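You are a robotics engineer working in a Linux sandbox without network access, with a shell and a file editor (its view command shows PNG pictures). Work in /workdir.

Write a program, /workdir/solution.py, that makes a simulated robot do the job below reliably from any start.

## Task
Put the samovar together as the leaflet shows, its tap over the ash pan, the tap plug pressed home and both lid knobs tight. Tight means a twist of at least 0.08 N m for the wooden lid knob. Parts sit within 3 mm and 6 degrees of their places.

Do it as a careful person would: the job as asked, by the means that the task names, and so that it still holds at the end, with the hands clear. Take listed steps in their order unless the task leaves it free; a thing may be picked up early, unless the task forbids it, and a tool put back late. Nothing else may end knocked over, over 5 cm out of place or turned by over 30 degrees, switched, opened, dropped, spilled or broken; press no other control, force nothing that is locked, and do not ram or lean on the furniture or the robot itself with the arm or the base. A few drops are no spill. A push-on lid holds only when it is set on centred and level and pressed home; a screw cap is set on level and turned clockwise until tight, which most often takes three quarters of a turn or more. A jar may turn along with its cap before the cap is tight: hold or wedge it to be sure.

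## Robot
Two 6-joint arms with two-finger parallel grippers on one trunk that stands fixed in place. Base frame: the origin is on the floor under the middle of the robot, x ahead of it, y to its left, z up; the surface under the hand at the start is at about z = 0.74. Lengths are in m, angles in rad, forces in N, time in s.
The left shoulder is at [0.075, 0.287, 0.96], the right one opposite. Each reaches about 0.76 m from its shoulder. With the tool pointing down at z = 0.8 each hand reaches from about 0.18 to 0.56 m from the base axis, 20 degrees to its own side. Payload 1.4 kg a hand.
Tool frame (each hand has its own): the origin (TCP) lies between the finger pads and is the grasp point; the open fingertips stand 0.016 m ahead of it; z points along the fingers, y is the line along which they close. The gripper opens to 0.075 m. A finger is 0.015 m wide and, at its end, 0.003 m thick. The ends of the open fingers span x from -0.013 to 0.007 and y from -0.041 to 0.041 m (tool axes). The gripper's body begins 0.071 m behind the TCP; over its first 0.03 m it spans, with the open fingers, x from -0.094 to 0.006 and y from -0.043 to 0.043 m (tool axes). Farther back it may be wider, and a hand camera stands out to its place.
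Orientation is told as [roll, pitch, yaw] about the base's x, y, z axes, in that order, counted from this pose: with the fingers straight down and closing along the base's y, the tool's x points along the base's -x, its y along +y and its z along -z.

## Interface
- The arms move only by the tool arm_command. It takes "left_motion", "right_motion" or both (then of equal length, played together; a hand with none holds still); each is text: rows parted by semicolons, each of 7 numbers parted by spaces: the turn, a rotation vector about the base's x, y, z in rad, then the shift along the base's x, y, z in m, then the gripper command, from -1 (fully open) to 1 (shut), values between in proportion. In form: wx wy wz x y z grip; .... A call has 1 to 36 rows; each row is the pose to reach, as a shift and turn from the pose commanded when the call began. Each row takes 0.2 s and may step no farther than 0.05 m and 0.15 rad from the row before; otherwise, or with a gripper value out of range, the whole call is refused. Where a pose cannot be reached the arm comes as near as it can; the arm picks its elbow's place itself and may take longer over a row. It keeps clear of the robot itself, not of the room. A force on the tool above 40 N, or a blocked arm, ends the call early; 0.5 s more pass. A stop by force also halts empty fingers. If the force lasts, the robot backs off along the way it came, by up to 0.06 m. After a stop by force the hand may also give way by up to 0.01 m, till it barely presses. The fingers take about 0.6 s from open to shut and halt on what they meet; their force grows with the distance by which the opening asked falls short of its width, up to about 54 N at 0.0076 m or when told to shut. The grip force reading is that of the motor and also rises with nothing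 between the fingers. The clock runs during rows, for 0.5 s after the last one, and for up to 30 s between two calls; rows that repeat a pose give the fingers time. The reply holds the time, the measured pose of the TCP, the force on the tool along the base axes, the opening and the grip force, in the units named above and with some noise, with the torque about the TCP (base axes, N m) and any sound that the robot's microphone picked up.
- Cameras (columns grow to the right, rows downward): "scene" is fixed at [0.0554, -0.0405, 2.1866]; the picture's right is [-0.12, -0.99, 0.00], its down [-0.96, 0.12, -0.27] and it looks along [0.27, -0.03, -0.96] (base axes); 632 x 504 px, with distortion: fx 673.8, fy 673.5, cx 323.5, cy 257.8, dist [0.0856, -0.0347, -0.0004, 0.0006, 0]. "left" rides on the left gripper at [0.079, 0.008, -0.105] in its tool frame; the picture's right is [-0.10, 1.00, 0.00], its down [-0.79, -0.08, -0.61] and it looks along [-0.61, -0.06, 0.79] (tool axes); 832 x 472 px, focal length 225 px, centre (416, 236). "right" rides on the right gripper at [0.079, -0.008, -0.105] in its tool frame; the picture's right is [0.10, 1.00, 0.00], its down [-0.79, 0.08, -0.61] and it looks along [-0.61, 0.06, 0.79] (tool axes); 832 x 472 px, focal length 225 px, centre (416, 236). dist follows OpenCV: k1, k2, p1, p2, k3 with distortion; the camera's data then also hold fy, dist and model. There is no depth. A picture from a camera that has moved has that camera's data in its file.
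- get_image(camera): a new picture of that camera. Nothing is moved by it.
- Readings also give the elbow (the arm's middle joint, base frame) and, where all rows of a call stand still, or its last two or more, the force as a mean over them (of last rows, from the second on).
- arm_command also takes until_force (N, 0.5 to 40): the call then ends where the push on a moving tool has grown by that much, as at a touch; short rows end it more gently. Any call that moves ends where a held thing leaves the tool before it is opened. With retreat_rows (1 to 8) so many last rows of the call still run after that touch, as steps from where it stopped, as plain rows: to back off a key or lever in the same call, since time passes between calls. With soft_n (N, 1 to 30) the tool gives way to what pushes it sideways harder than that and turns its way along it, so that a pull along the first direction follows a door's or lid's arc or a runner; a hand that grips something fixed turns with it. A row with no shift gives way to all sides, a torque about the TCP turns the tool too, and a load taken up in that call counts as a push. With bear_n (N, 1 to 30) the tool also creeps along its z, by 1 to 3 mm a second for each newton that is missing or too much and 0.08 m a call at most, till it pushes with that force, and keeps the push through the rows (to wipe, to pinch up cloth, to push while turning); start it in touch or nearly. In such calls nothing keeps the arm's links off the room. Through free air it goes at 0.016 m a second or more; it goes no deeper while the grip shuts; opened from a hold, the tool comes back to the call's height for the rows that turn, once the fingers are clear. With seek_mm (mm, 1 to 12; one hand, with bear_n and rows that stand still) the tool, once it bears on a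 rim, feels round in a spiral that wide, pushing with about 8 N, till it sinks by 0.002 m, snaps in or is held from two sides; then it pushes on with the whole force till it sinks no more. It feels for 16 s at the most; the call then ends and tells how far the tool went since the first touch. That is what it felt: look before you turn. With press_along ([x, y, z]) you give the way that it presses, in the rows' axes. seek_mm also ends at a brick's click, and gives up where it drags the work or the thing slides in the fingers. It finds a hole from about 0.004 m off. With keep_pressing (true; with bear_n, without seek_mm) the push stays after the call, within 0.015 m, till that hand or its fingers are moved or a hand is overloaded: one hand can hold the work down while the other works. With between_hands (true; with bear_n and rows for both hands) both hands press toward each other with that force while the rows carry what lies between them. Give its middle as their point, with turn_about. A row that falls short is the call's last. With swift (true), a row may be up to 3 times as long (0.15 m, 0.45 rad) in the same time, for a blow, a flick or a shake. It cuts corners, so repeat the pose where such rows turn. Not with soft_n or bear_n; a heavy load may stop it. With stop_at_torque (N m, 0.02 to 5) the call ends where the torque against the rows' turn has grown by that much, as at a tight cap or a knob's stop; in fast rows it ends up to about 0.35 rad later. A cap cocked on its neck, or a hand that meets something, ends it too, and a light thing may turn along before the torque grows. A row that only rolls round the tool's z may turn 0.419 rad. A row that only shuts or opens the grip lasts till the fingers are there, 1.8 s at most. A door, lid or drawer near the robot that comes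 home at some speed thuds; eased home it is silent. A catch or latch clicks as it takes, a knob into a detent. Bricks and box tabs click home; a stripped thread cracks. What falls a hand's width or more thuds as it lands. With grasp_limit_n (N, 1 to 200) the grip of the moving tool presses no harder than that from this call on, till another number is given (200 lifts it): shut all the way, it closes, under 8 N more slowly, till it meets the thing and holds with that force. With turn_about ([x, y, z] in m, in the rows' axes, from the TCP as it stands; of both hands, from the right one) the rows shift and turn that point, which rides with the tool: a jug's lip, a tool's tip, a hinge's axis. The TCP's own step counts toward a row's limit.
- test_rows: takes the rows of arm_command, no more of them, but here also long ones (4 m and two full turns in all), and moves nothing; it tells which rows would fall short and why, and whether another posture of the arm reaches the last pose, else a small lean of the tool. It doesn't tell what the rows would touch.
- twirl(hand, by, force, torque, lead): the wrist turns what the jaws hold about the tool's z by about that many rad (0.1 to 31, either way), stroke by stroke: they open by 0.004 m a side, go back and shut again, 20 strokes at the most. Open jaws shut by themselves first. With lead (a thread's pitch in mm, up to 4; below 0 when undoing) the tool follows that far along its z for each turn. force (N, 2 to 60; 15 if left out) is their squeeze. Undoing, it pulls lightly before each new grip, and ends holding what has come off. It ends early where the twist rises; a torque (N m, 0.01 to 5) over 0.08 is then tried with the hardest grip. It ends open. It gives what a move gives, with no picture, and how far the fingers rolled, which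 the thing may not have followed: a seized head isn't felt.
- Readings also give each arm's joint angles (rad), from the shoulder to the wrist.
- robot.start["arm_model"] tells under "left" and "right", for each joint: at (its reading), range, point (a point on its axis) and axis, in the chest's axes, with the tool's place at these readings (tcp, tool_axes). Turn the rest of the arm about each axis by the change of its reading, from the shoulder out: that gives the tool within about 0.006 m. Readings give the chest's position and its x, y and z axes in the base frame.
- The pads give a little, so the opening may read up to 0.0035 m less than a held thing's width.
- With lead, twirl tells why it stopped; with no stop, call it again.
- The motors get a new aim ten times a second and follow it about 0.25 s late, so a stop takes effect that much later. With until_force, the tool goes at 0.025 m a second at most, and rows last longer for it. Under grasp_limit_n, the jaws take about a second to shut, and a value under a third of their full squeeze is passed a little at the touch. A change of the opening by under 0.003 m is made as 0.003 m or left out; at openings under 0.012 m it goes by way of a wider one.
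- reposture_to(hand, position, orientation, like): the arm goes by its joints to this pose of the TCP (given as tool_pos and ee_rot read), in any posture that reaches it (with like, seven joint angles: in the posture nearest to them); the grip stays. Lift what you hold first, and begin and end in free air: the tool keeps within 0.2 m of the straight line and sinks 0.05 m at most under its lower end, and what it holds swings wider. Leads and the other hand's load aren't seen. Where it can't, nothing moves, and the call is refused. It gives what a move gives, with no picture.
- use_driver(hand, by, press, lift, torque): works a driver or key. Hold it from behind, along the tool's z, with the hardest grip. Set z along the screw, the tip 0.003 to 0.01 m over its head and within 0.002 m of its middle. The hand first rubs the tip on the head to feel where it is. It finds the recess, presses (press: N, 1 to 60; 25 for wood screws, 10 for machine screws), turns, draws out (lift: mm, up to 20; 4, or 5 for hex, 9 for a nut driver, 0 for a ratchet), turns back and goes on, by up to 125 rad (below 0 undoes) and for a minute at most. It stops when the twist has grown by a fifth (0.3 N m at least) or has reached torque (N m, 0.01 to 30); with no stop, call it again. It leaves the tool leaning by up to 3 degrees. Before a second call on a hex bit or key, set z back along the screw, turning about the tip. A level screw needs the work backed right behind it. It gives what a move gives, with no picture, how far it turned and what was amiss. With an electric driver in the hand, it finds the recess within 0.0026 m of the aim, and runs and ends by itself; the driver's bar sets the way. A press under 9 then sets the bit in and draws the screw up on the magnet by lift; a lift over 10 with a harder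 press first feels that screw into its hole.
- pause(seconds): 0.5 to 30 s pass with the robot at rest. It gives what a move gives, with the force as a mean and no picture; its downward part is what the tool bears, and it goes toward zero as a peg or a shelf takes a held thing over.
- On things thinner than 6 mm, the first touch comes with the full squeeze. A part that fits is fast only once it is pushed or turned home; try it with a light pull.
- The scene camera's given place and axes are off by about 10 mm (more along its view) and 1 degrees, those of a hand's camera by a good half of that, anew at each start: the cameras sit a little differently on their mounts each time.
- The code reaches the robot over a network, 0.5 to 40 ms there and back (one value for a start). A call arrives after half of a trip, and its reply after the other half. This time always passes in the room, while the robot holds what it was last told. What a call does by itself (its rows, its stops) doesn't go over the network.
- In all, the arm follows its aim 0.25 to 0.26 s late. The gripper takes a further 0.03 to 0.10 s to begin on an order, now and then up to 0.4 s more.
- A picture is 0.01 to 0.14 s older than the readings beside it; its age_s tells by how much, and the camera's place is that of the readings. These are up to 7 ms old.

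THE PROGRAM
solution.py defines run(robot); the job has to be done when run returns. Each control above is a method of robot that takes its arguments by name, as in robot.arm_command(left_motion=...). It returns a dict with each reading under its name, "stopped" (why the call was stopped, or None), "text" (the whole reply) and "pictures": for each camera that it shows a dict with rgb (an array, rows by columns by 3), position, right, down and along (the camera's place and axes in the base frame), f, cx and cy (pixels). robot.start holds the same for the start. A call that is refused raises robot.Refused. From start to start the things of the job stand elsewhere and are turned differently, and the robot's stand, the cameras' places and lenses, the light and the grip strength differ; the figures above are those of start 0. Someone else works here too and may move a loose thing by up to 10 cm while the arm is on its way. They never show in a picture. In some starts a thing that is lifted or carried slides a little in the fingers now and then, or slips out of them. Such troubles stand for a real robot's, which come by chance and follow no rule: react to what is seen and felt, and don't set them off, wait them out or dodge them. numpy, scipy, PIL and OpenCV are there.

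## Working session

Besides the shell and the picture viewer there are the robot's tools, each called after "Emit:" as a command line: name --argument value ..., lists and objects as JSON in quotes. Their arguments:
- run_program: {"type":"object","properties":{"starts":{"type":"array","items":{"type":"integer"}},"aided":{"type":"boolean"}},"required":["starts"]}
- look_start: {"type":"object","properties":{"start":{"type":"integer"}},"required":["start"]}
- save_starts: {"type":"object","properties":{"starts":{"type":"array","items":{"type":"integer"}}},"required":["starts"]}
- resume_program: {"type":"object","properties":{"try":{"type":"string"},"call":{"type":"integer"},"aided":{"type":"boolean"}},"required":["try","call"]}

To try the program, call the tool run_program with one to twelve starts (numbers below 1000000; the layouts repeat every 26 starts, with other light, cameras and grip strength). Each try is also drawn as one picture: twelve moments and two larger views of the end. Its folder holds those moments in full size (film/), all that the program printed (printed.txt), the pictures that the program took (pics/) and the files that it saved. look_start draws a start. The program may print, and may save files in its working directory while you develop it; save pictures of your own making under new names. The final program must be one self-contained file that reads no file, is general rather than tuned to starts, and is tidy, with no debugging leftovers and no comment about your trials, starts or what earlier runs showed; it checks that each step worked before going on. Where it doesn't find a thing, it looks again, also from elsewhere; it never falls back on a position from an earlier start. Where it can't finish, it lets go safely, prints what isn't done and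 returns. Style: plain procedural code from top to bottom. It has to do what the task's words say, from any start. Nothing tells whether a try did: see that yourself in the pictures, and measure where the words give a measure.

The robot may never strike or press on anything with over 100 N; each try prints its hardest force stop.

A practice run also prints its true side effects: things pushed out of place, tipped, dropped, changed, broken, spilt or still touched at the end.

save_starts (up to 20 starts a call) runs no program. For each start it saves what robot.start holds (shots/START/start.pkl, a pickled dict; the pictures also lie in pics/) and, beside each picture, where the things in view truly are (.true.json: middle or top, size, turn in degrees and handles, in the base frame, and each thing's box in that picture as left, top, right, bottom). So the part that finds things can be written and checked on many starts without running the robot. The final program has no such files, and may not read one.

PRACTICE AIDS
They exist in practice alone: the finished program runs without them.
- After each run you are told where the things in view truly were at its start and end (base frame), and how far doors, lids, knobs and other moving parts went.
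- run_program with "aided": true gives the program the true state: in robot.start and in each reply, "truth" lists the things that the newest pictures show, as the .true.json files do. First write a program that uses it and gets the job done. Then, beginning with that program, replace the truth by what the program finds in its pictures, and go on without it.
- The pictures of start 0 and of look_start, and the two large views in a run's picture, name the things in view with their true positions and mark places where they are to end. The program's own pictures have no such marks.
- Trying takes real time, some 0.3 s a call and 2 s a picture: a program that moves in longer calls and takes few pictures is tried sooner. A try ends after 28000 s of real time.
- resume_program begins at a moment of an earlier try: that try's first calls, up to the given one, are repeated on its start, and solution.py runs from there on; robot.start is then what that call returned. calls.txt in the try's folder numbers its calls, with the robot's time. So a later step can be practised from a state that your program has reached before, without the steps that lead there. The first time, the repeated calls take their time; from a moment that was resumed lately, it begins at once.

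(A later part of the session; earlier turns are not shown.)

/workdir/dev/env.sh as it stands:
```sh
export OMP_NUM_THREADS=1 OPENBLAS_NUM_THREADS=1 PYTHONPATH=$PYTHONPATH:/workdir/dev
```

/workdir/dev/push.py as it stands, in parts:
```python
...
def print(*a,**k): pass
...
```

Emit:
run_program --starts '[107,108,109,110,111,112,113,114,115,116,117,118]'

```text
start 107: the program ran to its end; ended at 1455 s after 850 calls; force stops 0; side effects: none; picture: runs/046_start107/film.png
truly, at the start (base frame, m): samovar firebox middle [0.518, 0.07, 0.768], turned 13.0 degrees; ash pan middle [0.3, 0.165, 0.752], turned 140.0 degrees; fire grate middle [0.541, 0.557, 0.75], turned 77.0 degrees; brass boiler middle [0.503, 0.281, 0.826], turned -100.0 degrees; boiler lid middle [0.581, -0.164, 0.751], turned 179.0 degrees; teapot crown middle [0.372, -0.011, 0.759], turned 65.0 degrees; enamel teapot middle [0.497, -0.358, 0.778], turned 46.0 degrees; tea strainer middle [0.381, -0.211, 0.756], turned 111.0 degrees; enamel teapot lid middle [0.278, -0.018, 0.754], turned 96.0 degrees; tap plug middle [0.492, 0.432, 0.769], turned -80.0 degrees; wooden lid knob middle [0.398, 0.525, 0.751], turned 59.0 degrees; wooden lid knob middle [0.327, 0.288, 0.751], turned 150.0 degrees; key block middle [0.492, 0.432, 0.748], turned -80.0 degrees
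truly, at the end (base frame, m): samovar firebox middle [0.28, 0.127, 0.768], turned -178.0 degrees; brass boiler middle [0.28, 0.153, 0.87], turned -178.0 degrees; boiler lid middle [0.282, 0.128, 0.924], turned -178.0 degrees; enamel teapot middle [0.282, 0.128, 1.001], turned -179.0 degrees; tea strainer middle [0.282, 0.128, 1.026], turned 119.0 degrees; enamel teapot lid middle [0.282, 0.129, 1.05], turned 82.0 degrees; tap plug middle [0.277, 0.221, 0.857], turned -178.0 degrees; wooden lid knob middle [0.226, 0.126, 0.934], turned -15.0 degrees; wooden lid knob middle [0.338, 0.13, 0.934], turned 168.0 degrees; key block middle [0.492, 0.432, 0.748], turned -80.0 degrees
Trying again, since the left arm stopped in row 11 (left hand): the held thing left the tool.
The samovar is put together.

start 108: the program ran to its end; ended at 1733 s after 999 calls; force stops 1, the hardest at 40 N; side effects: none; picture: runs/046_start108/film.png
truly, at the start (base frame, m): samovar firebox middle [0.523, -0.111, 0.768], turned -103.0 degrees; ash pan middle [0.295, 0.153, 0.752], turned -145.0 degrees; fire grate middle [0.406, 0.384, 0.75], turned 119.0 degrees; brass boiler middle [0.564, 0.145, 0.826], turned -80.0 degrees; boiler lid middle [0.515, -0.306, 0.751], turned -8.0 degrees; teapot crown middle [0.374, 0.009, 0.759], turned -12.0 degrees; enamel teapot middle [0.522, -0.473, 0.778], turned 163.0 degrees; tea strainer middle [0.323, -0.195, 0.756], turned -143.0 degrees; enamel teapot lid middle [0.331, -0.449, 0.754], turned 76.0 degrees; tap plug middle [0.342, 0.277, 0.769], turned -108.0 degrees; wooden lid knob middle [0.261, -0.087, 0.751], turned 115.0 degrees; wooden lid knob middle [0.283, 0.008, 0.751], turned -71.0 degrees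; key block middle [0.342, 0.277, 0.748], turned -108.0 degrees
truly, at the end (base frame, m): samovar firebox middle [0.294, 0.03, 0.768], turned 166.0 degrees; ash pan middle [0.301, 0.052, 0.766], turned 166.0 degrees; brass boiler middle [0.3, 0.055, 0.87], turned 166.0 degrees; boiler lid middle [0.293, 0.03, 0.924], turned -14.0 degrees; teapot crown middle [0.293, 0.03, 0.954], turned 31.0 degrees; enamel teapot middle [0.295, 0.031, 1.001], turned 166.0 degrees; tea strainer middle [0.295, 0.031, 1.026], turned -128.0 degrees; enamel teapot lid middle [0.295, 0.031, 1.05], turned -164.0 degrees; tap plug middle [0.316, 0.121, 0.857], turned 165.0 degrees; wooden lid knob middle [0.239, 0.043, 0.934], turned 160.0 degrees; wooden lid knob middle [0.348, 0.017, 0.934], turned 169.0 degrees; key block middle [0.344, 0.277, 0.748], turned -107.0 degrees
Trying again, since the firebox is not where it was.
Trying again, since the right arm stopped in row 3 (right hand): the force on the tool passed its limit at 40 N (the readings are from after the stop).
The samovar is put together.

start 109: the program ran to its end; ended at 1285 s after 709 calls; force stops 0; side effects: none; picture: runs/046_start109/film.png
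truly, at the start (base frame, m): samovar firebox middle [0.513, 0.044, 0.768], turned 4.0 degrees; ash pan middle [0.387, 0.243, 0.752], turned 141.0 degrees; fire grate middle [0.579, 0.508, 0.75], turned 32.0 degrees; brass boiler middle [0.625, 0.283, 0.826], turned -20.0 degrees; boiler lid middle [0.487, -0.173, 0.751], turned -27.0 degrees; teapot crown middle [0.318, -0.079, 0.759], turned 167.0 degrees; enamel teapot middle [0.541, -0.392, 0.778], turned 162.0 degrees; tea strainer middle [0.345, -0.286, 0.756], turned 180.0 degrees; enamel teapot lid middle [0.303, -0.204, 0.754], turned 145.0 degrees; tap plug middle [0.407, 0.417, 0.769], turned -101.0 degrees; wooden lid knob middle [0.333, 0.394, 0.751], turned -47.0 degrees; wooden lid knob middle [0.283, 0.317, 0.751], turned -56.0 degrees; key block middle [0.407, 0.417, 0.748], turned -101.0 degrees
truly, at the end (base frame, m): samovar firebox middle [0.332, 0.079, 0.768], turned 166.0 degrees; ash pan middle [0.336, 0.101, 0.766], turned 166.0 degrees; brass boiler middle [0.34, 0.106, 0.87], turned 166.0 degrees; boiler lid middle [0.335, 0.08, 0.924], turned -13.0 degrees; teapot crown middle [0.333, 0.081, 0.954], turned -178.0 degrees; enamel teapot middle [0.334, 0.081, 1.001], turned 167.0 degrees; tea strainer middle [0.335, 0.08, 1.026], turned -149.0 degrees; enamel teapot lid middle [0.335, 0.081, 1.05], turned 161.0 degrees; tap plug middle [0.356, 0.171, 0.857], turned 163.0 degrees; wooden lid knob middle [0.28, 0.093, 0.934], turned -91.0 degrees; wooden lid knob middle [0.389, 0.067, 0.934], turned -38.0 degrees; key block middle [0.409, 0.418, 0.748], turned -101.0 degrees
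The samovar is put together.

start 110: the program ran to its end; ended at 1384 s after 750 calls; force stops 0; side effects: none; picture: runs/046_start110/film.png
truly, at the start (base frame, m): samovar firebox middle [0.558, 0.023, 0.768], turned 146.0 degrees; ash pan middle [0.287, 0.085, 0.752], turned 66.0 degrees; fire grate middle [0.614, 0.444, 0.75], turned -129.0 degrees; brass boiler middle [0.579, 0.27, 0.826], turned -78.0 degrees; boiler lid middle [0.54, -0.167, 0.751], turned 180.0 degrees; teapot crown middle [0.36, 0.24, 0.759], turned 175.0 degrees; enamel teapot middle [0.45, -0.414, 0.778], turned 135.0 degrees; tea strainer middle [0.324, -0.245, 0.756], turned 8.0 degrees; enamel teapot lid middle [0.361, -0.135, 0.754], turned 140.0 degrees; tap plug middle [0.328, 0.324, 0.769], turned -63.0 degrees; wooden lid knob middle [0.424, 0.12, 0.751], turned -65.0 degrees; wooden lid knob middle [0.49, 0.542, 0.751], turned -125.0 degrees; key block middle [0.328, 0.324, 0.748], turned -63.0 degrees
truly, at the end (base frame, m): brass boiler middle [0.279, 0.083, 0.87], turned 180.0 degrees; boiler lid middle [0.279, 0.057, 0.924], turned 180.0 degrees; teapot crown middle [0.279, 0.058, 0.954], turned 132.0 degrees; enamel teapot middle [0.279, 0.058, 1.001], turned 179.0 degrees; tea strainer middle [0.279, 0.057, 1.026], turned 23.0 degrees; enamel teapot lid middle [0.278, 0.057, 1.05], turned 125.0 degrees; wooden lid knob middle [0.223, 0.057, 0.934], turned -96.0 degrees; wooden lid knob middle [0.335, 0.057, 0.934], turned 175.0 degrees
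Trying again, since the pan is not where it was.
The samovar is put together.

start 111: the program ran to its end; ended at 1334 s after 760 calls; force stops 0; side effects: none; picture: runs/046_start111/film.png
truly, at the start (base frame, m): samovar firebox middle [0.549, 0.105, 0.768], turned -169.0 degrees; ash pan middle [0.407, 0.059, 0.752], turned 8.0 degrees; fire grate middle [0.308, 0.482, 0.75], turned -8.0 degrees; brass boiler middle [0.551, 0.311, 0.826], turned -94.0 degrees; boiler lid middle [0.607, -0.119, 0.751], turned -171.0 degrees; teapot crown middle [0.378, -0.075, 0.759], turned 78.0 degrees; enamel teapot middle [0.623, -0.329, 0.778], turned -64.0 degrees; tea strainer middle [0.36, -0.237, 0.756], turned 102.0 degrees; enamel teapot lid middle [0.491, -0.282, 0.754], turned 88.0 degrees; tap plug middle [0.37, 0.37, 0.769], turned -61.0 degrees; wooden lid knob middle [0.364, 0.21, 0.751], turned 159.0 degrees; wooden lid knob middle [0.326, 0.139, 0.751], turned -94.0 degrees; key block middle [0.37, 0.37, 0.748], turned -61.0 degrees
truly, at the end (base frame, m): samovar firebox middle [0.319, 0.084, 0.768], turned -179.0 degrees; ash pan middle [0.32, 0.107, 0.766], turned -179.0 degrees; brass boiler middle [0.318, 0.111, 0.87], turned -178.0 degrees; boiler lid middle [0.319, 0.084, 0.924], turned -176.0 degrees; teapot crown middle [0.318, 0.085, 0.954], turned 53.0 degrees; enamel teapot middle [0.319, 0.085, 1.001], turned -178.0 degrees; tea strainer middle [0.32, 0.086, 1.026], turned 119.0 degrees; enamel teapot lid middle [0.319, 0.087, 1.05], turned 150.0 degrees; tap plug middle [0.316, 0.179, 0.857], turned 1.0 degrees; wooden lid knob middle [0.263, 0.08, 0.934], turned 74.0 degrees; wooden lid knob middle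 [0.374, 0.088, 0.934], turned -73.0 degrees; key block middle [0.371, 0.37, 0.748], turned -61.0 degrees
Trying again, since the left arm fell short.
The samovar is put together.

start 112: the program ran to its end; ended at 1449 s after 864 calls; force stops 0; side effects: none; picture: runs/046_start112/film.png
truly, at the start (base frame, m): samovar firebox middle [0.546, 0.022, 0.768], turned 90.0 degrees; ash pan middle [0.295, 0.208, 0.752], turned -98.0 degrees; fire grate middle [0.515, 0.441, 0.75], turned -101.0 degrees; brass boiler middle [0.497, 0.231, 0.826], turned -85.0 degrees; boiler lid middle [0.529, -0.152, 0.751], turned 95.0 degrees; teapot crown middle [0.261, -0.256, 0.759], turned -77.0 degrees; enamel teapot middle [0.451, -0.388, 0.778], turned -61.0 degrees; tea strainer middle [0.399, -0.034, 0.756], turned 105.0 degrees; enamel teapot lid middle [0.403, -0.144, 0.754], turned 10.0 degrees; tap plug middle [0.382, 0.411, 0.769], turned -119.0 degrees; wooden lid knob middle [0.237, 0.123, 0.751], turned 80.0 degrees; wooden lid knob middle [0.256, 0.306, 0.751], turned -127.0 degrees; key block middle [0.382, 0.411, 0.748], turned -119.0 degrees
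truly, at the end (base frame, m): samovar firebox middle [0.291, 0.071, 0.768], turned 162.0 degrees; brass boiler middle [0.297, 0.098, 0.87], turned 162.0 degrees; boiler lid middle [0.29, 0.074, 0.924], turned 162.0 degrees; teapot crown middle [0.289, 0.072, 0.954], turned -32.0 degrees; enamel teapot middle [0.289, 0.073, 1.001], turned 162.0 degrees; tea strainer middle [0.29, 0.075, 1.026], turned 72.0 degrees; enamel teapot lid middle [0.29, 0.074, 1.05], turned 39.0 degrees; tap plug middle [0.319, 0.162, 0.857], turned 161.0 degrees; wooden lid knob middle [0.237, 0.092, 0.934], turned -27.0 degrees; wooden lid knob middle [0.344, 0.057, 0.934], turned -24.0 degrees; key block middle [0.385, 0.41, 0.748], turned -119.0 degrees
The samovar is put together.

start 113: the program ran to its end; ended at 1599 s after 900 calls; force stops 0; side effects: none; picture: runs/046_start113/film.png
truly, at the start (base frame, m): samovar firebox middle [0.519, -0.067, 0.768], turned 168.0 degrees; ash pan middle [0.372, -0.007, 0.752], turned 14.0 degrees; fire grate middle [0.53, 0.364, 0.75], turned 7.0 degrees; brass boiler middle [0.607, 0.154, 0.826], turned -84.0 degrees; boiler lid middle [0.646, -0.285, 0.751], turned 61.0 degrees; teapot crown middle [0.395, -0.203, 0.759], turned 146.0 degrees; enamel teapot middle [0.537, -0.485, 0.778], turned -33.0 degrees; tea strainer middle [0.377, -0.422, 0.756], turned 144.0 degrees; enamel teapot lid middle [0.483, -0.315, 0.754], turned 115.0 degrees; tap plug middle [0.451, 0.21, 0.769], turned -74.0 degrees; wooden lid knob middle [0.45, 0.06, 0.751], turned 3.0 degrees; wooden lid knob middle [0.39, 0.16, 0.751], turned 74.0 degrees; key block middle [0.451, 0.21, 0.748], turned -74.0 degrees
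truly, at the end (base frame, m): samovar firebox middle [0.369, 0.05, 0.768], turned -179.0 degrees; brass boiler middle [0.368, 0.074, 0.87], turned -180.0 degrees; boiler lid middle [0.368, 0.05, 0.924], turned -179.0 degrees; teapot crown middle [0.368, 0.049, 0.954], turned 175.0 degrees; enamel teapot middle [0.369, 0.049, 1.001], turned 179.0 degrees; tea strainer middle [0.37, 0.051, 1.026], turned -143.0 degrees; enamel teapot lid middle [0.371, 0.051, 1.05], turned 157.0 degrees; wooden lid knob middle [0.312, 0.049, 0.934], turned 48.0 degrees; wooden lid knob middle [0.424, 0.05, 0.934], turned 179.0 degrees; key block middle [0.454, 0.209, 0.748], turned -74.0 degrees
Trying again, since the grate is not where it was.
The samovar is put together.

start 114: the program ran to its end; ended at 1550 s after 878 calls; force stops 0; side effects: none; picture: runs/046_start114/film.png
truly, at the start (base frame, m): samovar firebox middle [0.531, 0.025, 0.768], turned -90.0 degrees; ash pan middle [0.329, 0.067, 0.752], turned 100.0 degrees; fire grate middle [0.554, 0.507, 0.75], turned -21.0 degrees; brass boiler middle [0.632, 0.23, 0.826], turned -90.0 degrees; boiler lid middle [0.469, -0.188, 0.751], turned -83.0 degrees; teapot crown middle [0.643, 0.008, 0.759], turned 177.0 degrees; enamel teapot middle [0.535, -0.399, 0.778], turned 170.0 degrees; tea strainer middle [0.318, -0.082, 0.756], turned -57.0 degrees; enamel teapot lid middle [0.326, -0.35, 0.754], turned 76.0 degrees; tap plug middle [0.465, 0.393, 0.769], turned -72.0 degrees; wooden lid knob middle [0.495, -0.071, 0.751], turned 100.0 degrees; wooden lid knob middle [0.299, 0.189, 0.751], turned -13.0 degrees; key block middle [0.465, 0.393, 0.748], turned -72.0 degrees
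truly, at the end (base frame, m): samovar firebox middle [0.35, 0.069, 0.768], turned 166.0 degrees; brass boiler middle [0.356, 0.095, 0.87], turned 166.0 degrees; boiler lid middle [0.348, 0.071, 0.924], turned -13.0 degrees; teapot crown middle [0.35, 0.071, 0.954], turned 162.0 degrees; enamel teapot middle [0.351, 0.072, 1.001], turned 167.0 degrees; tea strainer middle [0.351, 0.073, 1.026], turned -72.0 degrees; enamel teapot lid middle [0.351, 0.073, 1.05], turned -178.0 degrees; tap plug middle [0.372, 0.162, 0.857], turned -14.0 degrees; wooden lid knob middle [0.294, 0.083, 0.934], turned 42.0 degrees; wooden lid knob middle [0.403, 0.058, 0.934], turned 108.0 degrees; key block middle [0.466, 0.392, 0.748], turned -73.0 degrees
The samovar is put together.

start 115: the program ran to its end; ended at 1741 s after 967 calls; force stops 0; side effects: none; picture: runs/046_start115/film.png
truly, at the start (base frame, m): samovar firebox middle [0.54, 0.052, 0.768], turned -127.0 degrees; ash pan middle [0.366, 0.119, 0.752], turned -92.0 degrees; fire grate middle [0.424, 0.241, 0.75], turned 47.0 degrees; brass boiler middle [0.614, 0.301, 0.826], turned 2.0 degrees; boiler lid middle [0.579, -0.217, 0.751], turned -2.0 degrees; teapot crown middle [0.354, -0.442, 0.759], turned -102.0 degrees; enamel teapot middle [0.539, -0.443, 0.778], turned -12.0 degrees; tea strainer middle [0.448, -0.114, 0.756], turned -21.0 degrees; enamel teapot lid middle [0.444, -0.291, 0.754], turned 27.0 degrees; tap plug middle [0.375, 0.358, 0.769], turned -98.0 degrees; wooden lid knob middle [0.389, 0.034, 0.751], turned -160.0 degrees; wooden lid knob middle [0.35, 0.25, 0.751], turned -72.0 degrees; key block middle [0.375, 0.358, 0.748], turned -98.0 degrees
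truly, at the end (base frame, m): brass boiler middle [0.342, 0.0, 0.87], turned 165.0 degrees; boiler lid middle [0.335, -0.023, 0.924], turned -15.0 degrees; teapot crown middle [0.336, -0.024, 0.954], turned -28.0 degrees; enamel teapot middle [0.336, -0.023, 1.001], turned 165.0 degrees; tea strainer middle [0.337, -0.023, 1.026], turned -82.0 degrees; enamel teapot lid middle [0.337, -0.023, 1.05], turned 73.0 degrees; wooden lid knob middle [0.281, -0.008, 0.934], turned 110.0 degrees; wooden lid knob middle [0.389, -0.038, 0.934], turned -39.0 degrees; key block middle [0.375, 0.358, 0.748], turned -98.0 degrees
Trying again, since the right arm fell short.
The samovar is put together.

start 116: the program ran to its end; ended at 1342 s after 758 calls; force stops 0; side effects: none; picture: runs/046_start116/film.png
truly, at the start (base frame, m): samovar firebox middle [0.515, 0.002, 0.768], turned -88.0 degrees; ash pan middle [0.417, 0.208, 0.752], turned -7.0 degrees; fire grate middle [0.343, 0.453, 0.75], turned -11.0 degrees; brass boiler middle [0.743, 0.147, 0.826], turned 178.0 degrees; boiler lid middle [0.519, -0.158, 0.751], turned 92.0 degrees; teapot crown middle [0.4, -0.015, 0.759], turned 103.0 degrees; enamel teapot middle [0.588, -0.338, 0.778], turned 52.0 degrees; tea strainer middle [0.348, -0.12, 0.756], turned -99.0 degrees; enamel teapot lid middle [0.332, -0.435, 0.754], turned -151.0 degrees; tap plug middle [0.56, 0.309, 0.769], turned -128.0 degrees; wooden lid knob middle [0.492, 0.402, 0.751], turned -102.0 degrees; wooden lid knob middle [0.49, 0.355, 0.751], turned -108.0 degrees; key block middle [0.56, 0.308, 0.748], turned -128.0 degrees
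truly, at the end (base frame, m): samovar firebox middle [0.325, 0.104, 0.768], turned -180.0 degrees; brass boiler middle [0.326, 0.13, 0.87], turned -179.0 degrees; boiler lid middle [0.326, 0.104, 0.924], turned -178.0 degrees; teapot crown middle [0.326, 0.105, 0.954], turned 29.0 degrees; enamel teapot middle [0.327, 0.106, 1.001], turned -179.0 degrees; tea strainer middle [0.327, 0.107, 1.026], turned -96.0 degrees; enamel teapot lid middle [0.327, 0.107, 1.05], turned -29.0 degrees; tap plug middle [0.325, 0.198, 0.857], turned -179.0 degrees; wooden lid knob middle [0.27, 0.103, 0.934], turned -175.0 degrees; wooden lid knob middle [0.382, 0.106, 0.934], turned -164.0 degrees
Trying again, since the pan is not where it was.
The samovar is put together.

start 117: the program ran to its end; ended at 1446 s after 829 calls; force stops 0; side effects: none; picture: runs/046_start117/film.png
truly, at the start (base frame, m): samovar firebox middle [0.534, -0.012, 0.768], turned -89.0 degrees; ash pan middle [0.373, 0.145, 0.752], turned -31.0 degrees; fire grate middle [0.607, 0.432, 0.75], turned 65.0 degrees; brass boiler middle [0.556, 0.195, 0.826], turned -92.0 degrees; boiler lid middle [0.57, -0.181, 0.751], turned 106.0 degrees; teapot crown middle [0.385, -0.055, 0.759], turned -57.0 degrees; enamel teapot middle [0.536, -0.4, 0.778], turned 58.0 degrees; tea strainer middle [0.321, -0.367, 0.756], turned 3.0 degrees; enamel teapot lid middle [0.4, -0.299, 0.754], turned -178.0 degrees; tap plug middle [0.311, 0.272, 0.769], turned -126.0 degrees; wooden lid knob middle [0.416, 0.287, 0.751], turned 107.0 degrees; wooden lid knob middle [0.364, 0.37, 0.751], turned -120.0 degrees; key block middle [0.311, 0.272, 0.748], turned -126.0 degrees
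truly, at the end (base frame, m): samovar firebox middle [0.332, 0.057, 0.768], turned 165.0 degrees; ash pan middle [0.338, 0.079, 0.766], turned 165.0 degrees; brass boiler middle [0.339, 0.08, 0.87], turned 165.0 degrees; boiler lid middle [0.331, 0.054, 0.924], turned 165.0 degrees; teapot crown middle [0.332, 0.055, 0.954], turned -43.0 degrees; enamel teapot middle [0.332, 0.056, 1.001], turned 165.0 degrees; tea strainer middle [0.333, 0.056, 1.026], turned 122.0 degrees; enamel teapot lid middle [0.333, 0.056, 1.05], turned -117.0 degrees; tap plug middle [0.356, 0.145, 0.857], turned 165.0 degrees; wooden lid knob middle [0.277, 0.068, 0.934], turned 34.0 degrees; wooden lid knob middle [0.385, 0.039, 0.934], turned -59.0 degrees; key block middle [0.312, 0.272, 0.748], turned -126.0 degrees
The samovar is put together.

start 118: the program ran to its end; ended at 1644 s after 930 calls; force stops 0; side effects: none; picture: runs/046_start118/film.png
truly, at the start (base frame, m): samovar firebox middle [0.522, -0.014, 0.768], turned 14.0 degrees; ash pan middle [0.396, 0.169, 0.752], turned -85.0 degrees; fire grate middle [0.453, 0.433, 0.75], turned -99.0 degrees; brass boiler middle [0.618, 0.226, 0.826], turned -61.0 degrees; boiler lid middle [0.532, -0.179, 0.751], turned -86.0 degrees; teapot crown middle [0.39, 0.028, 0.759], turned -51.0 degrees; enamel teapot middle [0.555, -0.371, 0.778], turned -112.0 degrees; tea strainer middle [0.37, -0.375, 0.756], turned 167.0 degrees; enamel teapot lid middle [0.378, -0.155, 0.754], turned -26.0 degrees; tap plug middle [0.437, 0.319, 0.769], turned -96.0 degrees; wooden lid knob middle [0.311, 0.317, 0.751], turned -164.0 degrees; wooden lid knob middle [0.363, 0.261, 0.751], turned 89.0 degrees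; key block middle [0.437, 0.319, 0.748], turned -96.0 degrees
truly, at the end (base frame, m): samovar firebox middle [0.333, 0.005, 0.768], turned 165.0 degrees; brass boiler middle [0.341, 0.028, 0.87], turned 163.0 degrees; boiler lid middle [0.334, 0.003, 0.924], turned -17.0 degrees; teapot crown middle [0.333, 0.004, 0.954], turned -7.0 degrees; enamel teapot middle [0.333, 0.005, 1.001], turned 163.0 degrees; tea strainer middle [0.334, 0.006, 1.026], turned -134.0 degrees; enamel teapot lid middle [0.334, 0.005, 1.05], turned 3.0 degrees; tap plug middle [0.361, 0.093, 0.857], turned 163.0 degrees; wooden lid knob middle [0.28, 0.019, 0.934], turned -135.0 degrees
The samovar is put together.
```

```bash
cd /workdir/dev; . env.sh; cat > last.py <<'EOF'
import sys,glob
from PIL import Image, ImageDraw
ds=sorted(glob.glob('/workdir/runs/%s_start*'%sys.argv[1]))
W=Image.new('RGB',(416*4,236*((len(ds)+1)//2)))
for i,d in enumerate(ds):
    for j,h in enumerate(('left','right')):
        f=sorted(glob.glob(d+'/pics/*_%s.png'%h),key=lambda f:int(f.split('/')[-1].split('_')[0]))[-1]
        im=Image.open(f).convert('RGB').rotate(180).resize((416,236),Image.LANCZOS); ImageDraw.Draw(im).text((5,5),d[-3:]+' '+f.split('/')[-1],fill='red',font_size=14); W.paste(im,(416*(2*(i%2)+j),236*(i//2)))
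W.save('/tmp/a.png')
EOF
python last.py 046; python - <<'EOF'
import glob,re,numpy as np,collections
D=collections.defaultdict(list)
for f in glob.glob('/workdir/runs/03[67]_*/notes.txt')+glob.glob('/workdir/runs/04[02]_*/notes.txt'):
    for m in re.finditer(r'VERDICT (.*?) \[(.*?)\] (\S+) (\S+)',open(f).read()):
        D[m[1]].append([np.linalg.norm(list(map(float,m[2].split()))),abs(float(m[3])),float(m[4])])
for k,v in D.items():
    v=np.array(v);print(k,len(v),'mm',np.percentile(v[:,0],[25,50,75,90]).round(1),np.sort(v[:,0])[-3:].round(1),'deg',np.sort(v[:,1])[-3:],v[:,2].max())
EOF
```

```text
pan 48 mm [0.7 1.1 1.6 2. ] [2.  2.1 2.1] deg [1. 1. 1.] 0.0
grate 48 mm [1.  1.  1.4 1.4] [1.5 1.5 2. ] deg [0. 0. 0.] 0.0
boiler 48 mm [1.5 2.1 2.5 2.8] [2.8 2.9 3. ] deg [2. 3. 3.] 0.0
plug 48 mm [0.3 0.7 0.8 1. ] [1.1 1.2 1.3] deg [2. 2. 2.] 0.0
lid 48 mm [0.9 1.3 1.8 2.1] [2.2 2.2 2.3] deg [ 3.  3. 12.] 0.0
knob 1 47 mm [0.  0.5 0.8 1. ] [1.1 1.3 1.4] deg [0. 0. 0.] 0.0
knob 2 46 mm [0.  0.4 0.6 1. ] [1.  1.  1.1] deg [0. 0. 0.] 0.0
crown 46 mm [0.7 1.  1.2 1.4] [1.5 1.6 2. ] deg [0. 0. 0.] 0.0
teapot 46 mm [0.7 1.2 1.3 1.5] [1.7 2.  2.2] deg [1. 3. 4.] 0.0
strainer 46 mm [0.8 1.2 1.8 2. ] [2.  2.  2.2] deg [0. 0. 0.] 0.0
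cap 46 mm [1.2 1.7 2.  2.1] [2.2 2.6 2.6] deg [0. 0. 0.] 0.0
```

View /tmp/a.png

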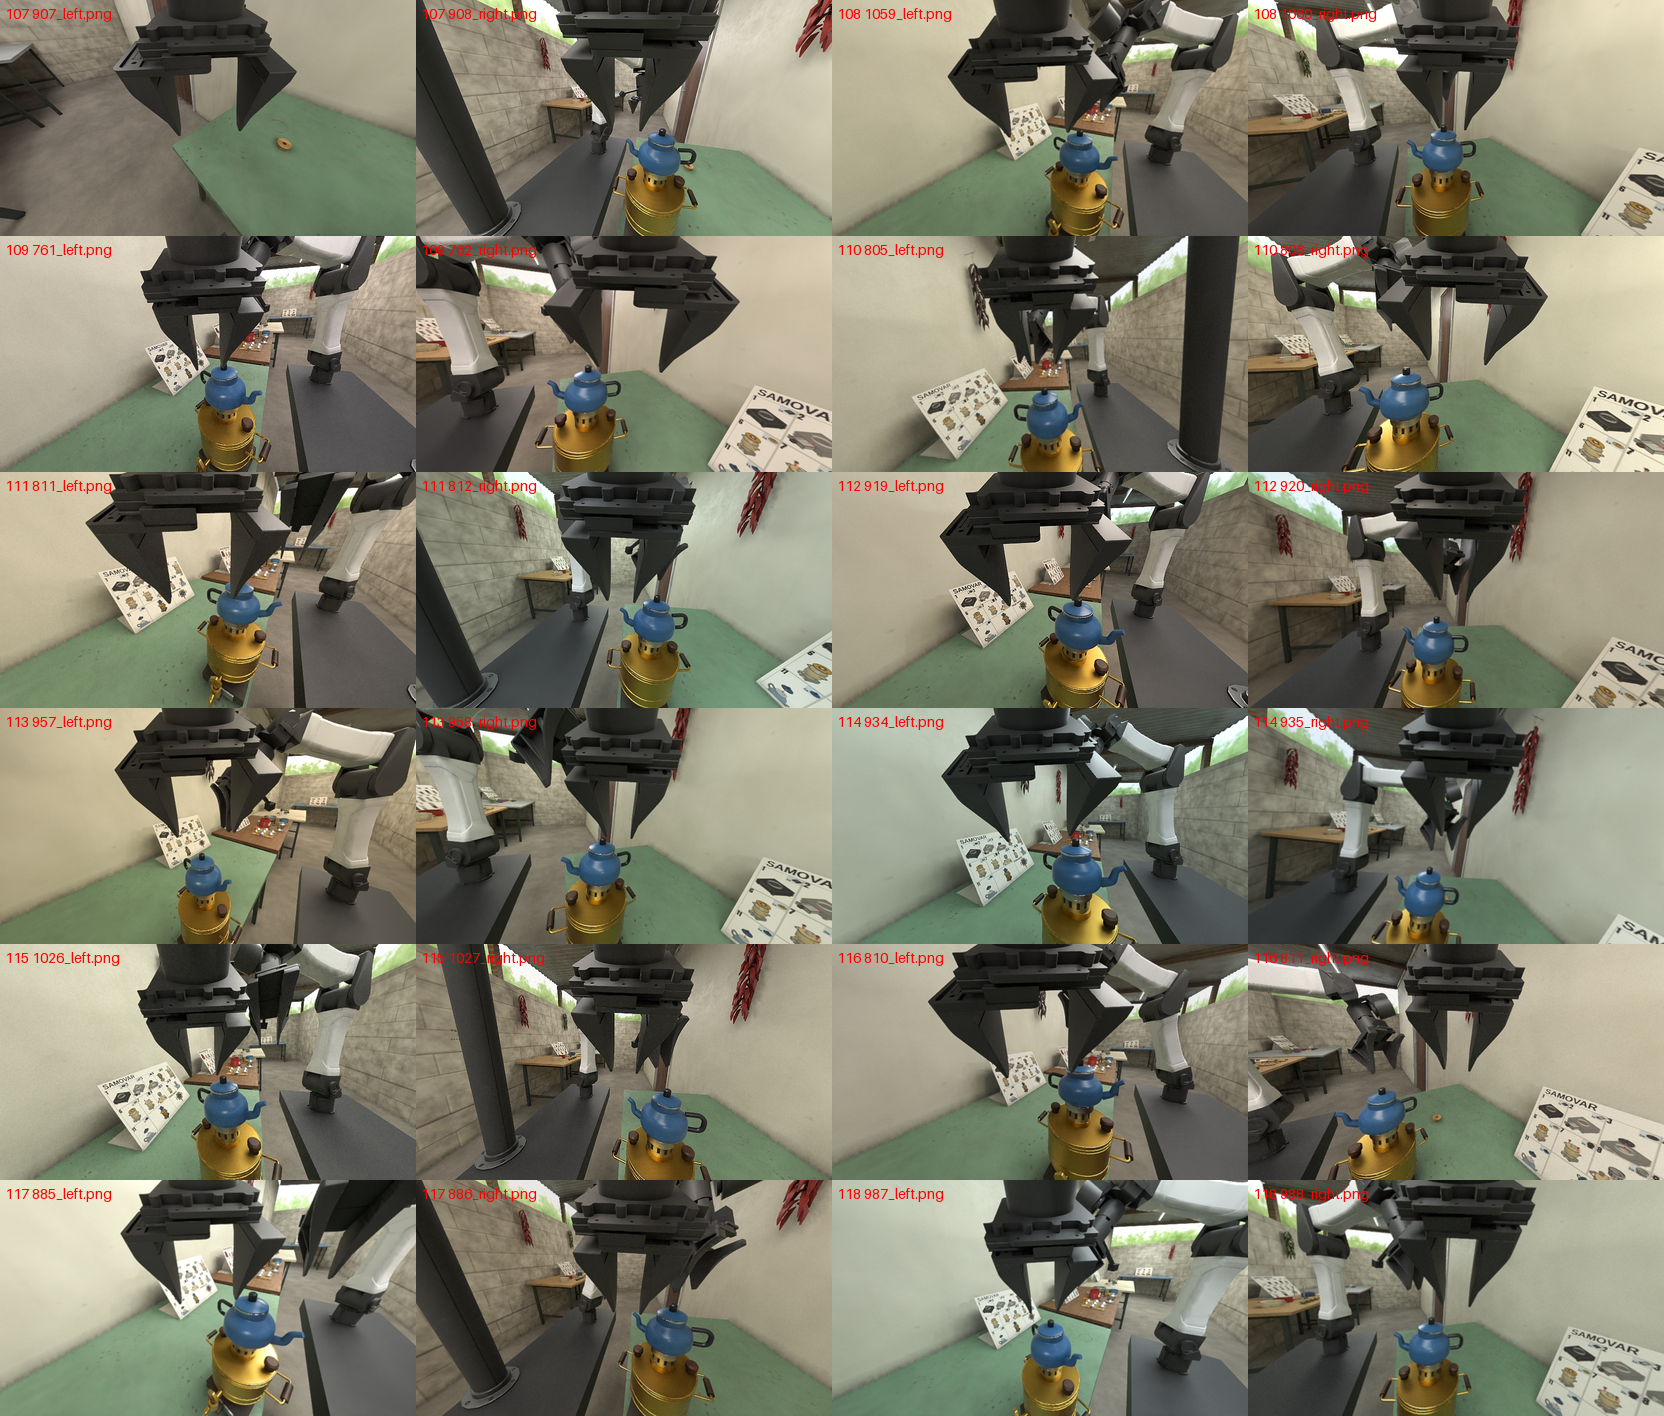

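```bash
cd /workdir; cmp solution.py dev/final_046.py && echo same; wc -l solution.py; ls runs | tail -15; ls runs/046_start110; ls runs/046_start110/film; cat runs/046_start110/printed.txt; cat dev/last.py
```

```text
same
2307 solution.py
045_start96
045_start98
045_start99
046_start107
046_start108
046_start109
046_start110
046_start111
046_start112
046_start113
046_start114
046_start115
046_start116
046_start117
046_start118
calls.txt
film
film.png
pics
printed.txt
solution.py
00_0s.png
01_38s.png
02_102s.png
03_166s.png
04_232s.png
05_326s.png
06_455s.png
07_635s.png
08_831s.png
09_1035s.png
10_1213s.png
11_1384s.png
Trying again, since the pan is not where it was.
The samovar is put together.
import sys,glob
from PIL import Image, ImageDraw
ds=sorted(glob.glob('/workdir/runs/%s_start*'%sys.argv[1]))
W=Image.new('RGB',(416*4,236*((len(ds)+1)//2)))
for i,d in enumerate(ds):
    for j,h in enumerate(('left','right')):
        f=sorted(glob.glob(d+'/pics/*_%s.png'%h),key=lambda f:int(f.split('/')[-1].split('_')[0]))[-1]
        im=Image.open(f).convert('RGB').rotate(180).resize((416,236),Image.LANCZOS); ImageDraw.Draw(im).text((5,5),d[-3:]+' '+f.split('/')[-1],fill='red',font_size=14); W.paste(im,(416*(2*(i%2)+j),236*(i//2)))
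W.save('/tmp/a.png')
```

```bash
cd /workdir; grep -nE "open\(|pickle|np\.load|imread|imwrite|truth|DEV|debug|trial|earlier run" solution.py; grep -nE "^(import|from) " solution.py; grep -n "print(" solution.py
```

```text
7:import re
8:from itertools import product
9:from types import SimpleNamespace
11:import cv2
12:import numpy as np
13:from numpy.linalg import inv, norm
14:from scipy.spatial import ConvexHull
15:from scipy.spatial.transform import Rotation
1255:        print(f"Looking from where the camera is, since {trouble}.")
2287:            print(f"Trying again, since {trouble}.")
2300:        print("The samovar is put together.")
2302:        print(f"Stopping, since {trouble}. Not done:", ", ".join(name for name in STEPS if name not in S.done))
2307:            print(f"The {hand} hand is not clear, since {trouble}.")
```

View /workdir/runs/046_start110/film.png

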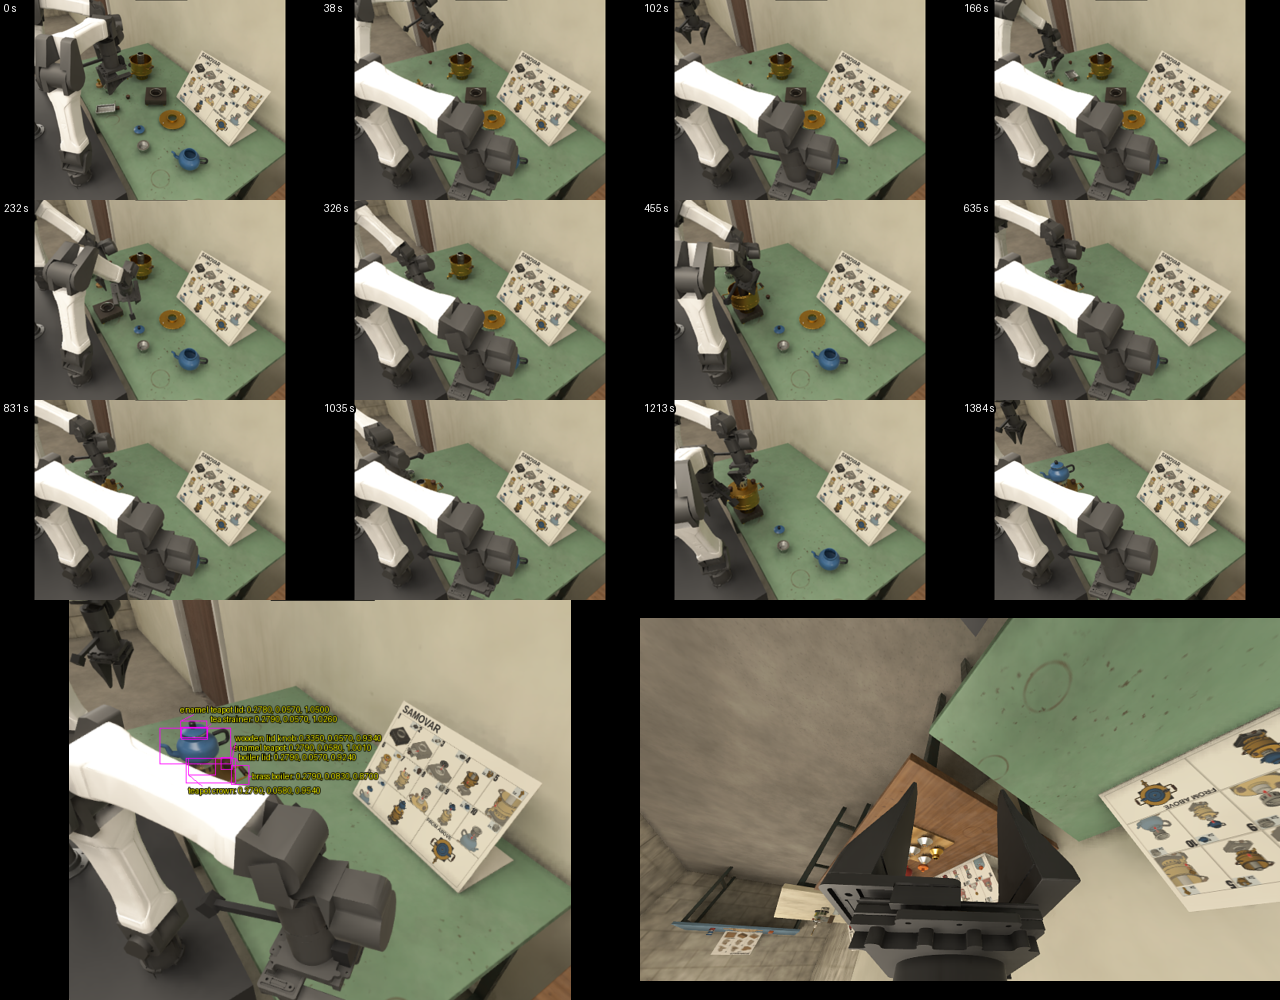

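```bash
cd /workdir; sed -n 2150,2307p solution.py
```

```text
            options.append((cost, hand, way))
    for _, hand, way in sorted(options, key=lambda option: option[0])[:30]:
        slides = free_slides(hand, name, way)
        lengths, reach = norm(slides[:, :2, 3], axis=1), norm((slides @ T)[:, :2, 3] - [0.06, 0.3 * SIDE[hand]], axis=1)
        room = room_around(apply(slides @ T, SHAPES[name].points), 0, all_but(name), filled=True)
        best = np.argmax(room - 0.05 * lengths - np.maximum(reach - 0.48, 0))
        if lengths[best] > 0.02 and not meets_body(hand, [T @ way.T, slides[best] @ T @ way.T]):
            S.failed.append((hand, way))
            park(OTHER[hand])
            take_hold(hand, name, way)
            follow(hand, line_to(hand, slides[best] @ where(hand), 0.02), free=False)
            S.offset[name], S.missed[name] = slides[best] @ S.offset[name], 2
            open_and_leave(hand, 0.02)
            return


def make_room(name):
    """Gives up a try at a part that no hand can move, after clearing away what hems it in or dragging it out."""
    S.missed[name], points = 2, apply(where(name), SHAPES[name].points)
    gaps = {other: gap_to(other, points).min() - SHAPES[other].height / 2
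            for other in loose_parts() if other != "plug" and S.missed[other] < 2}
    if S.attempt % 2 and min(gaps.values(), default=1) < 0.06:
        move_once(min(gaps, key=gaps.get), aside=True)
    elif S.attempt and S.parent[name] == "table" and STEPS[name].mass < 0.2:
        tease_out(name)
    raise Trouble(f"no hand could get at the {name} and bring it to its place")


def move_once(name, aside=False):
    """Takes a part to its place, or to a spot from which it gets there. True in the first case."""
    S.focus = name
    if tilt_of(where(name)) > TIPPED:
        hand, way, seat = plan_righting(name)
        S.failed.append((hand, way))
        pick(hand, name, way)
        S.failed = []
        if seat is None:
            lay_down(hand, name)
        else:
            assemble(hand, name, seat)
        return seat is not None
    for _ in range(12):
        hand, way, place, final = plan(name, aside)
        S.failed.append((hand, way))
        if not meets_body(hand, [where(name) @ way.T, place @ way.T]):
            break
    for other in loose_parts() if haul(hand, name).any() else ():
        hauled = shift(*haul(hand, name))
        if min(gap_to(name, apply(inv(hauled) @ where(other), SHAPES[other].points)).min(),
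               room_around(*arm_balls(hand, joints_for(hand, hauled @ where(name) @ way.T), OPEN), [other])) < 0.01:
            move_once(other, aside=True)
            return False
    pick(hand, name, way)
    if final and name != "firebox":
        assemble(hand, name, place)
    else:
        put_down(hand, name, place)
    S.failed = []
    return final


# ---------------------------------------------------------------- the job

def begin(robot):
    S.robot = robot
    S.x, S.P = np.zeros(6 * len(KEYS)), np.zeros((6 * len(KEYS), 6 * len(KEYS)))
    S.parent, S.offset, S.mount, S.gain, S.drive, S.arm, S.view = {}, {}, {}, {}, {}, {}, {}
    S.fast, S.snapped, S.turned, S.twists = set(), False, dict.fromkeys(KNOBS, 0), {knob: [] for knob in KNOBS}
    S.edge, S.dice = 0.16, np.random.default_rng(0)
    S.done, S.seat_costs, S.focus, S.missed = [], {}, None, dict.fromkeys(SHAPES, 0)
    for hand in SIDE:
        for kind, spread in ARM_DOUBT.items():
            doubt((hand, kind), spread)
        S.drive[hand] = SimpleNamespace(opening=OPEN, carry=0.0, mass=0.0, friction=np.zeros(6),
                                        lag_doubt=0.003 ** 2 * np.eye(13))
        reset_aim(hand, read_pose(robot.start, hand), 0.001)
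        S.arm[hand] = read_arm(robot.start, hand)
    for hand in SIDE:
        make_view(hand, robot.start["pictures"][hand]["rgb"])


def free_hand(hand):
    """After trouble: puts down what a hand carries, and lets go of what stands by itself."""
    name, drive = held_by(hand), S.drive[hand]
    if name in KNOBS and "lid" in S.done and norm(off_seat(name)[:3, 3]) < 0.005:
        set_in_seat(name)
    elif name and S.arm[hand].opening < 0.6 * drive.way.width:
        near = name != "firebox" and norm(off_seat(name)[:2, 3]) < 0.01
        (set_in_seat if near else set_on_table)(name)
        S.missed[name] = 2
    elif name:
        if name != "firebox" and norm(off_seat(name)[:3, 3]) < STEPS[name].depth + 0.02:
            follow(hand, line_to_seat(hand, name, way_out(name, STEPS[name].depth + 0.025)), carry=1, free=False)
        lay_down(hand, name)
    if drive.opening == 0:
        open_and_leave(hand, 0.008)


def restore_firebox():
    """Finds the firebox if it has been pushed off, and brings it back to the site."""
    if S.missed["firebox"] > 1:
        yaw = yaw_of(where("firebox"))
        find_again("firebox")
        turn = yaw - yaw_of(where("firebox"))
        S.offset["firebox"] = S.offset["firebox"] @ spin(turn - wrap(turn, np.pi / 2))
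    for _ in range(2):
        if norm(off_seat("firebox")[:3, 3]) > 0.02 or abs(yaw_of(off_seat("firebox"))) > 0.2:
            move_once("firebox")


def persist(name, aside=False):
    """Sees one step through, or gets a part out of the way, with new tries after trouble."""
    S.failed = []
    for S.attempt in range(12):
        S.focus = name
        try:
            if S.parent[name] in SIDE and name == "plug" and 0.002 < S.arm[S.parent[name]].opening < 0.01:
                declare(name, S.parent[name], inv(S.drive[S.parent[name]].way.T), [.001, .0004, .002, .01, .02, .01])
                assemble(S.parent[name], name, nearest_seat(name))  # it cannot stand on the table
            for hand in SIDE:
                free_hand(hand)
                if S.attempt and where(hand)[0, 3] > 0.22:
                    rise(hand)
            for other in SHAPES:
                if S.missed[other] > 1 and not is_on(other) and other not in S.done:
                    find_again(other)
            if name in ("pan", "grate", "boiler") and "firebox" in S.done and not is_on(name):
                restore_firebox()
            if is_on(name) and name not in S.fast:
                see_in_place(name)
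                refit(name)
            if not is_on(name) and not move_once(name, aside) and not aside:
                continue
            if not aside:
                verify(name)
            return
        except Trouble as trouble:
            print(f"Trying again, since {trouble}.")
    raise Trouble(f"the {name} could not be put in its place")


def run(robot):
    begin(robot)
    try:
        survey()
        for name in choose_site():
            persist(name, aside=True)
        for name in STEPS:
            persist(name)
            S.done.append(name)
        print("The samovar is put together.")
    except Exception as trouble:  # whatever went wrong, the hands still let go safely
        print(f"Stopping, since {trouble}. Not done:", ", ".join(name for name in STEPS if name not in S.done))
    for step, hand in product((free_hand, park), SIDE):
        try:
            step(hand)
        except Trouble as trouble:
            print(f"The {hand} hand is not clear, since {trouble}.")
```

```bash
cd /workdir; cat > dev/late.py <<'E'
import sys,glob
from PIL import Image, ImageDraw
d=glob.glob('/workdir/runs/%s'%sys.argv[1])[0]
fs=sorted(glob.glob(d+'/pics/*.png'),key=lambda f:int(f.split('/')[-1].split('_')[0]))
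print(len(fs))
n=int(sys.argv[2]); step=int(sys.argv[3])
fs=fs[::-1][:n*step:step][::-1]
W=Image.new('RGB',(333*5,189*((len(fs)+4)//5)))
for i,f in enumerate(fs):
    im=Image.open(f).convert('RGB').rotate(180).resize((333,189),Image.LANCZOS); ImageDraw.Draw(im).text((5,5),f.split('/')[-1],fill='red',font_size=14); W.paste(im,(333*(i%5),189*(i//5)))
W.save('/tmp/a.png')
E
python dev/late.py 046_start110 35 3
```

```text
267
```

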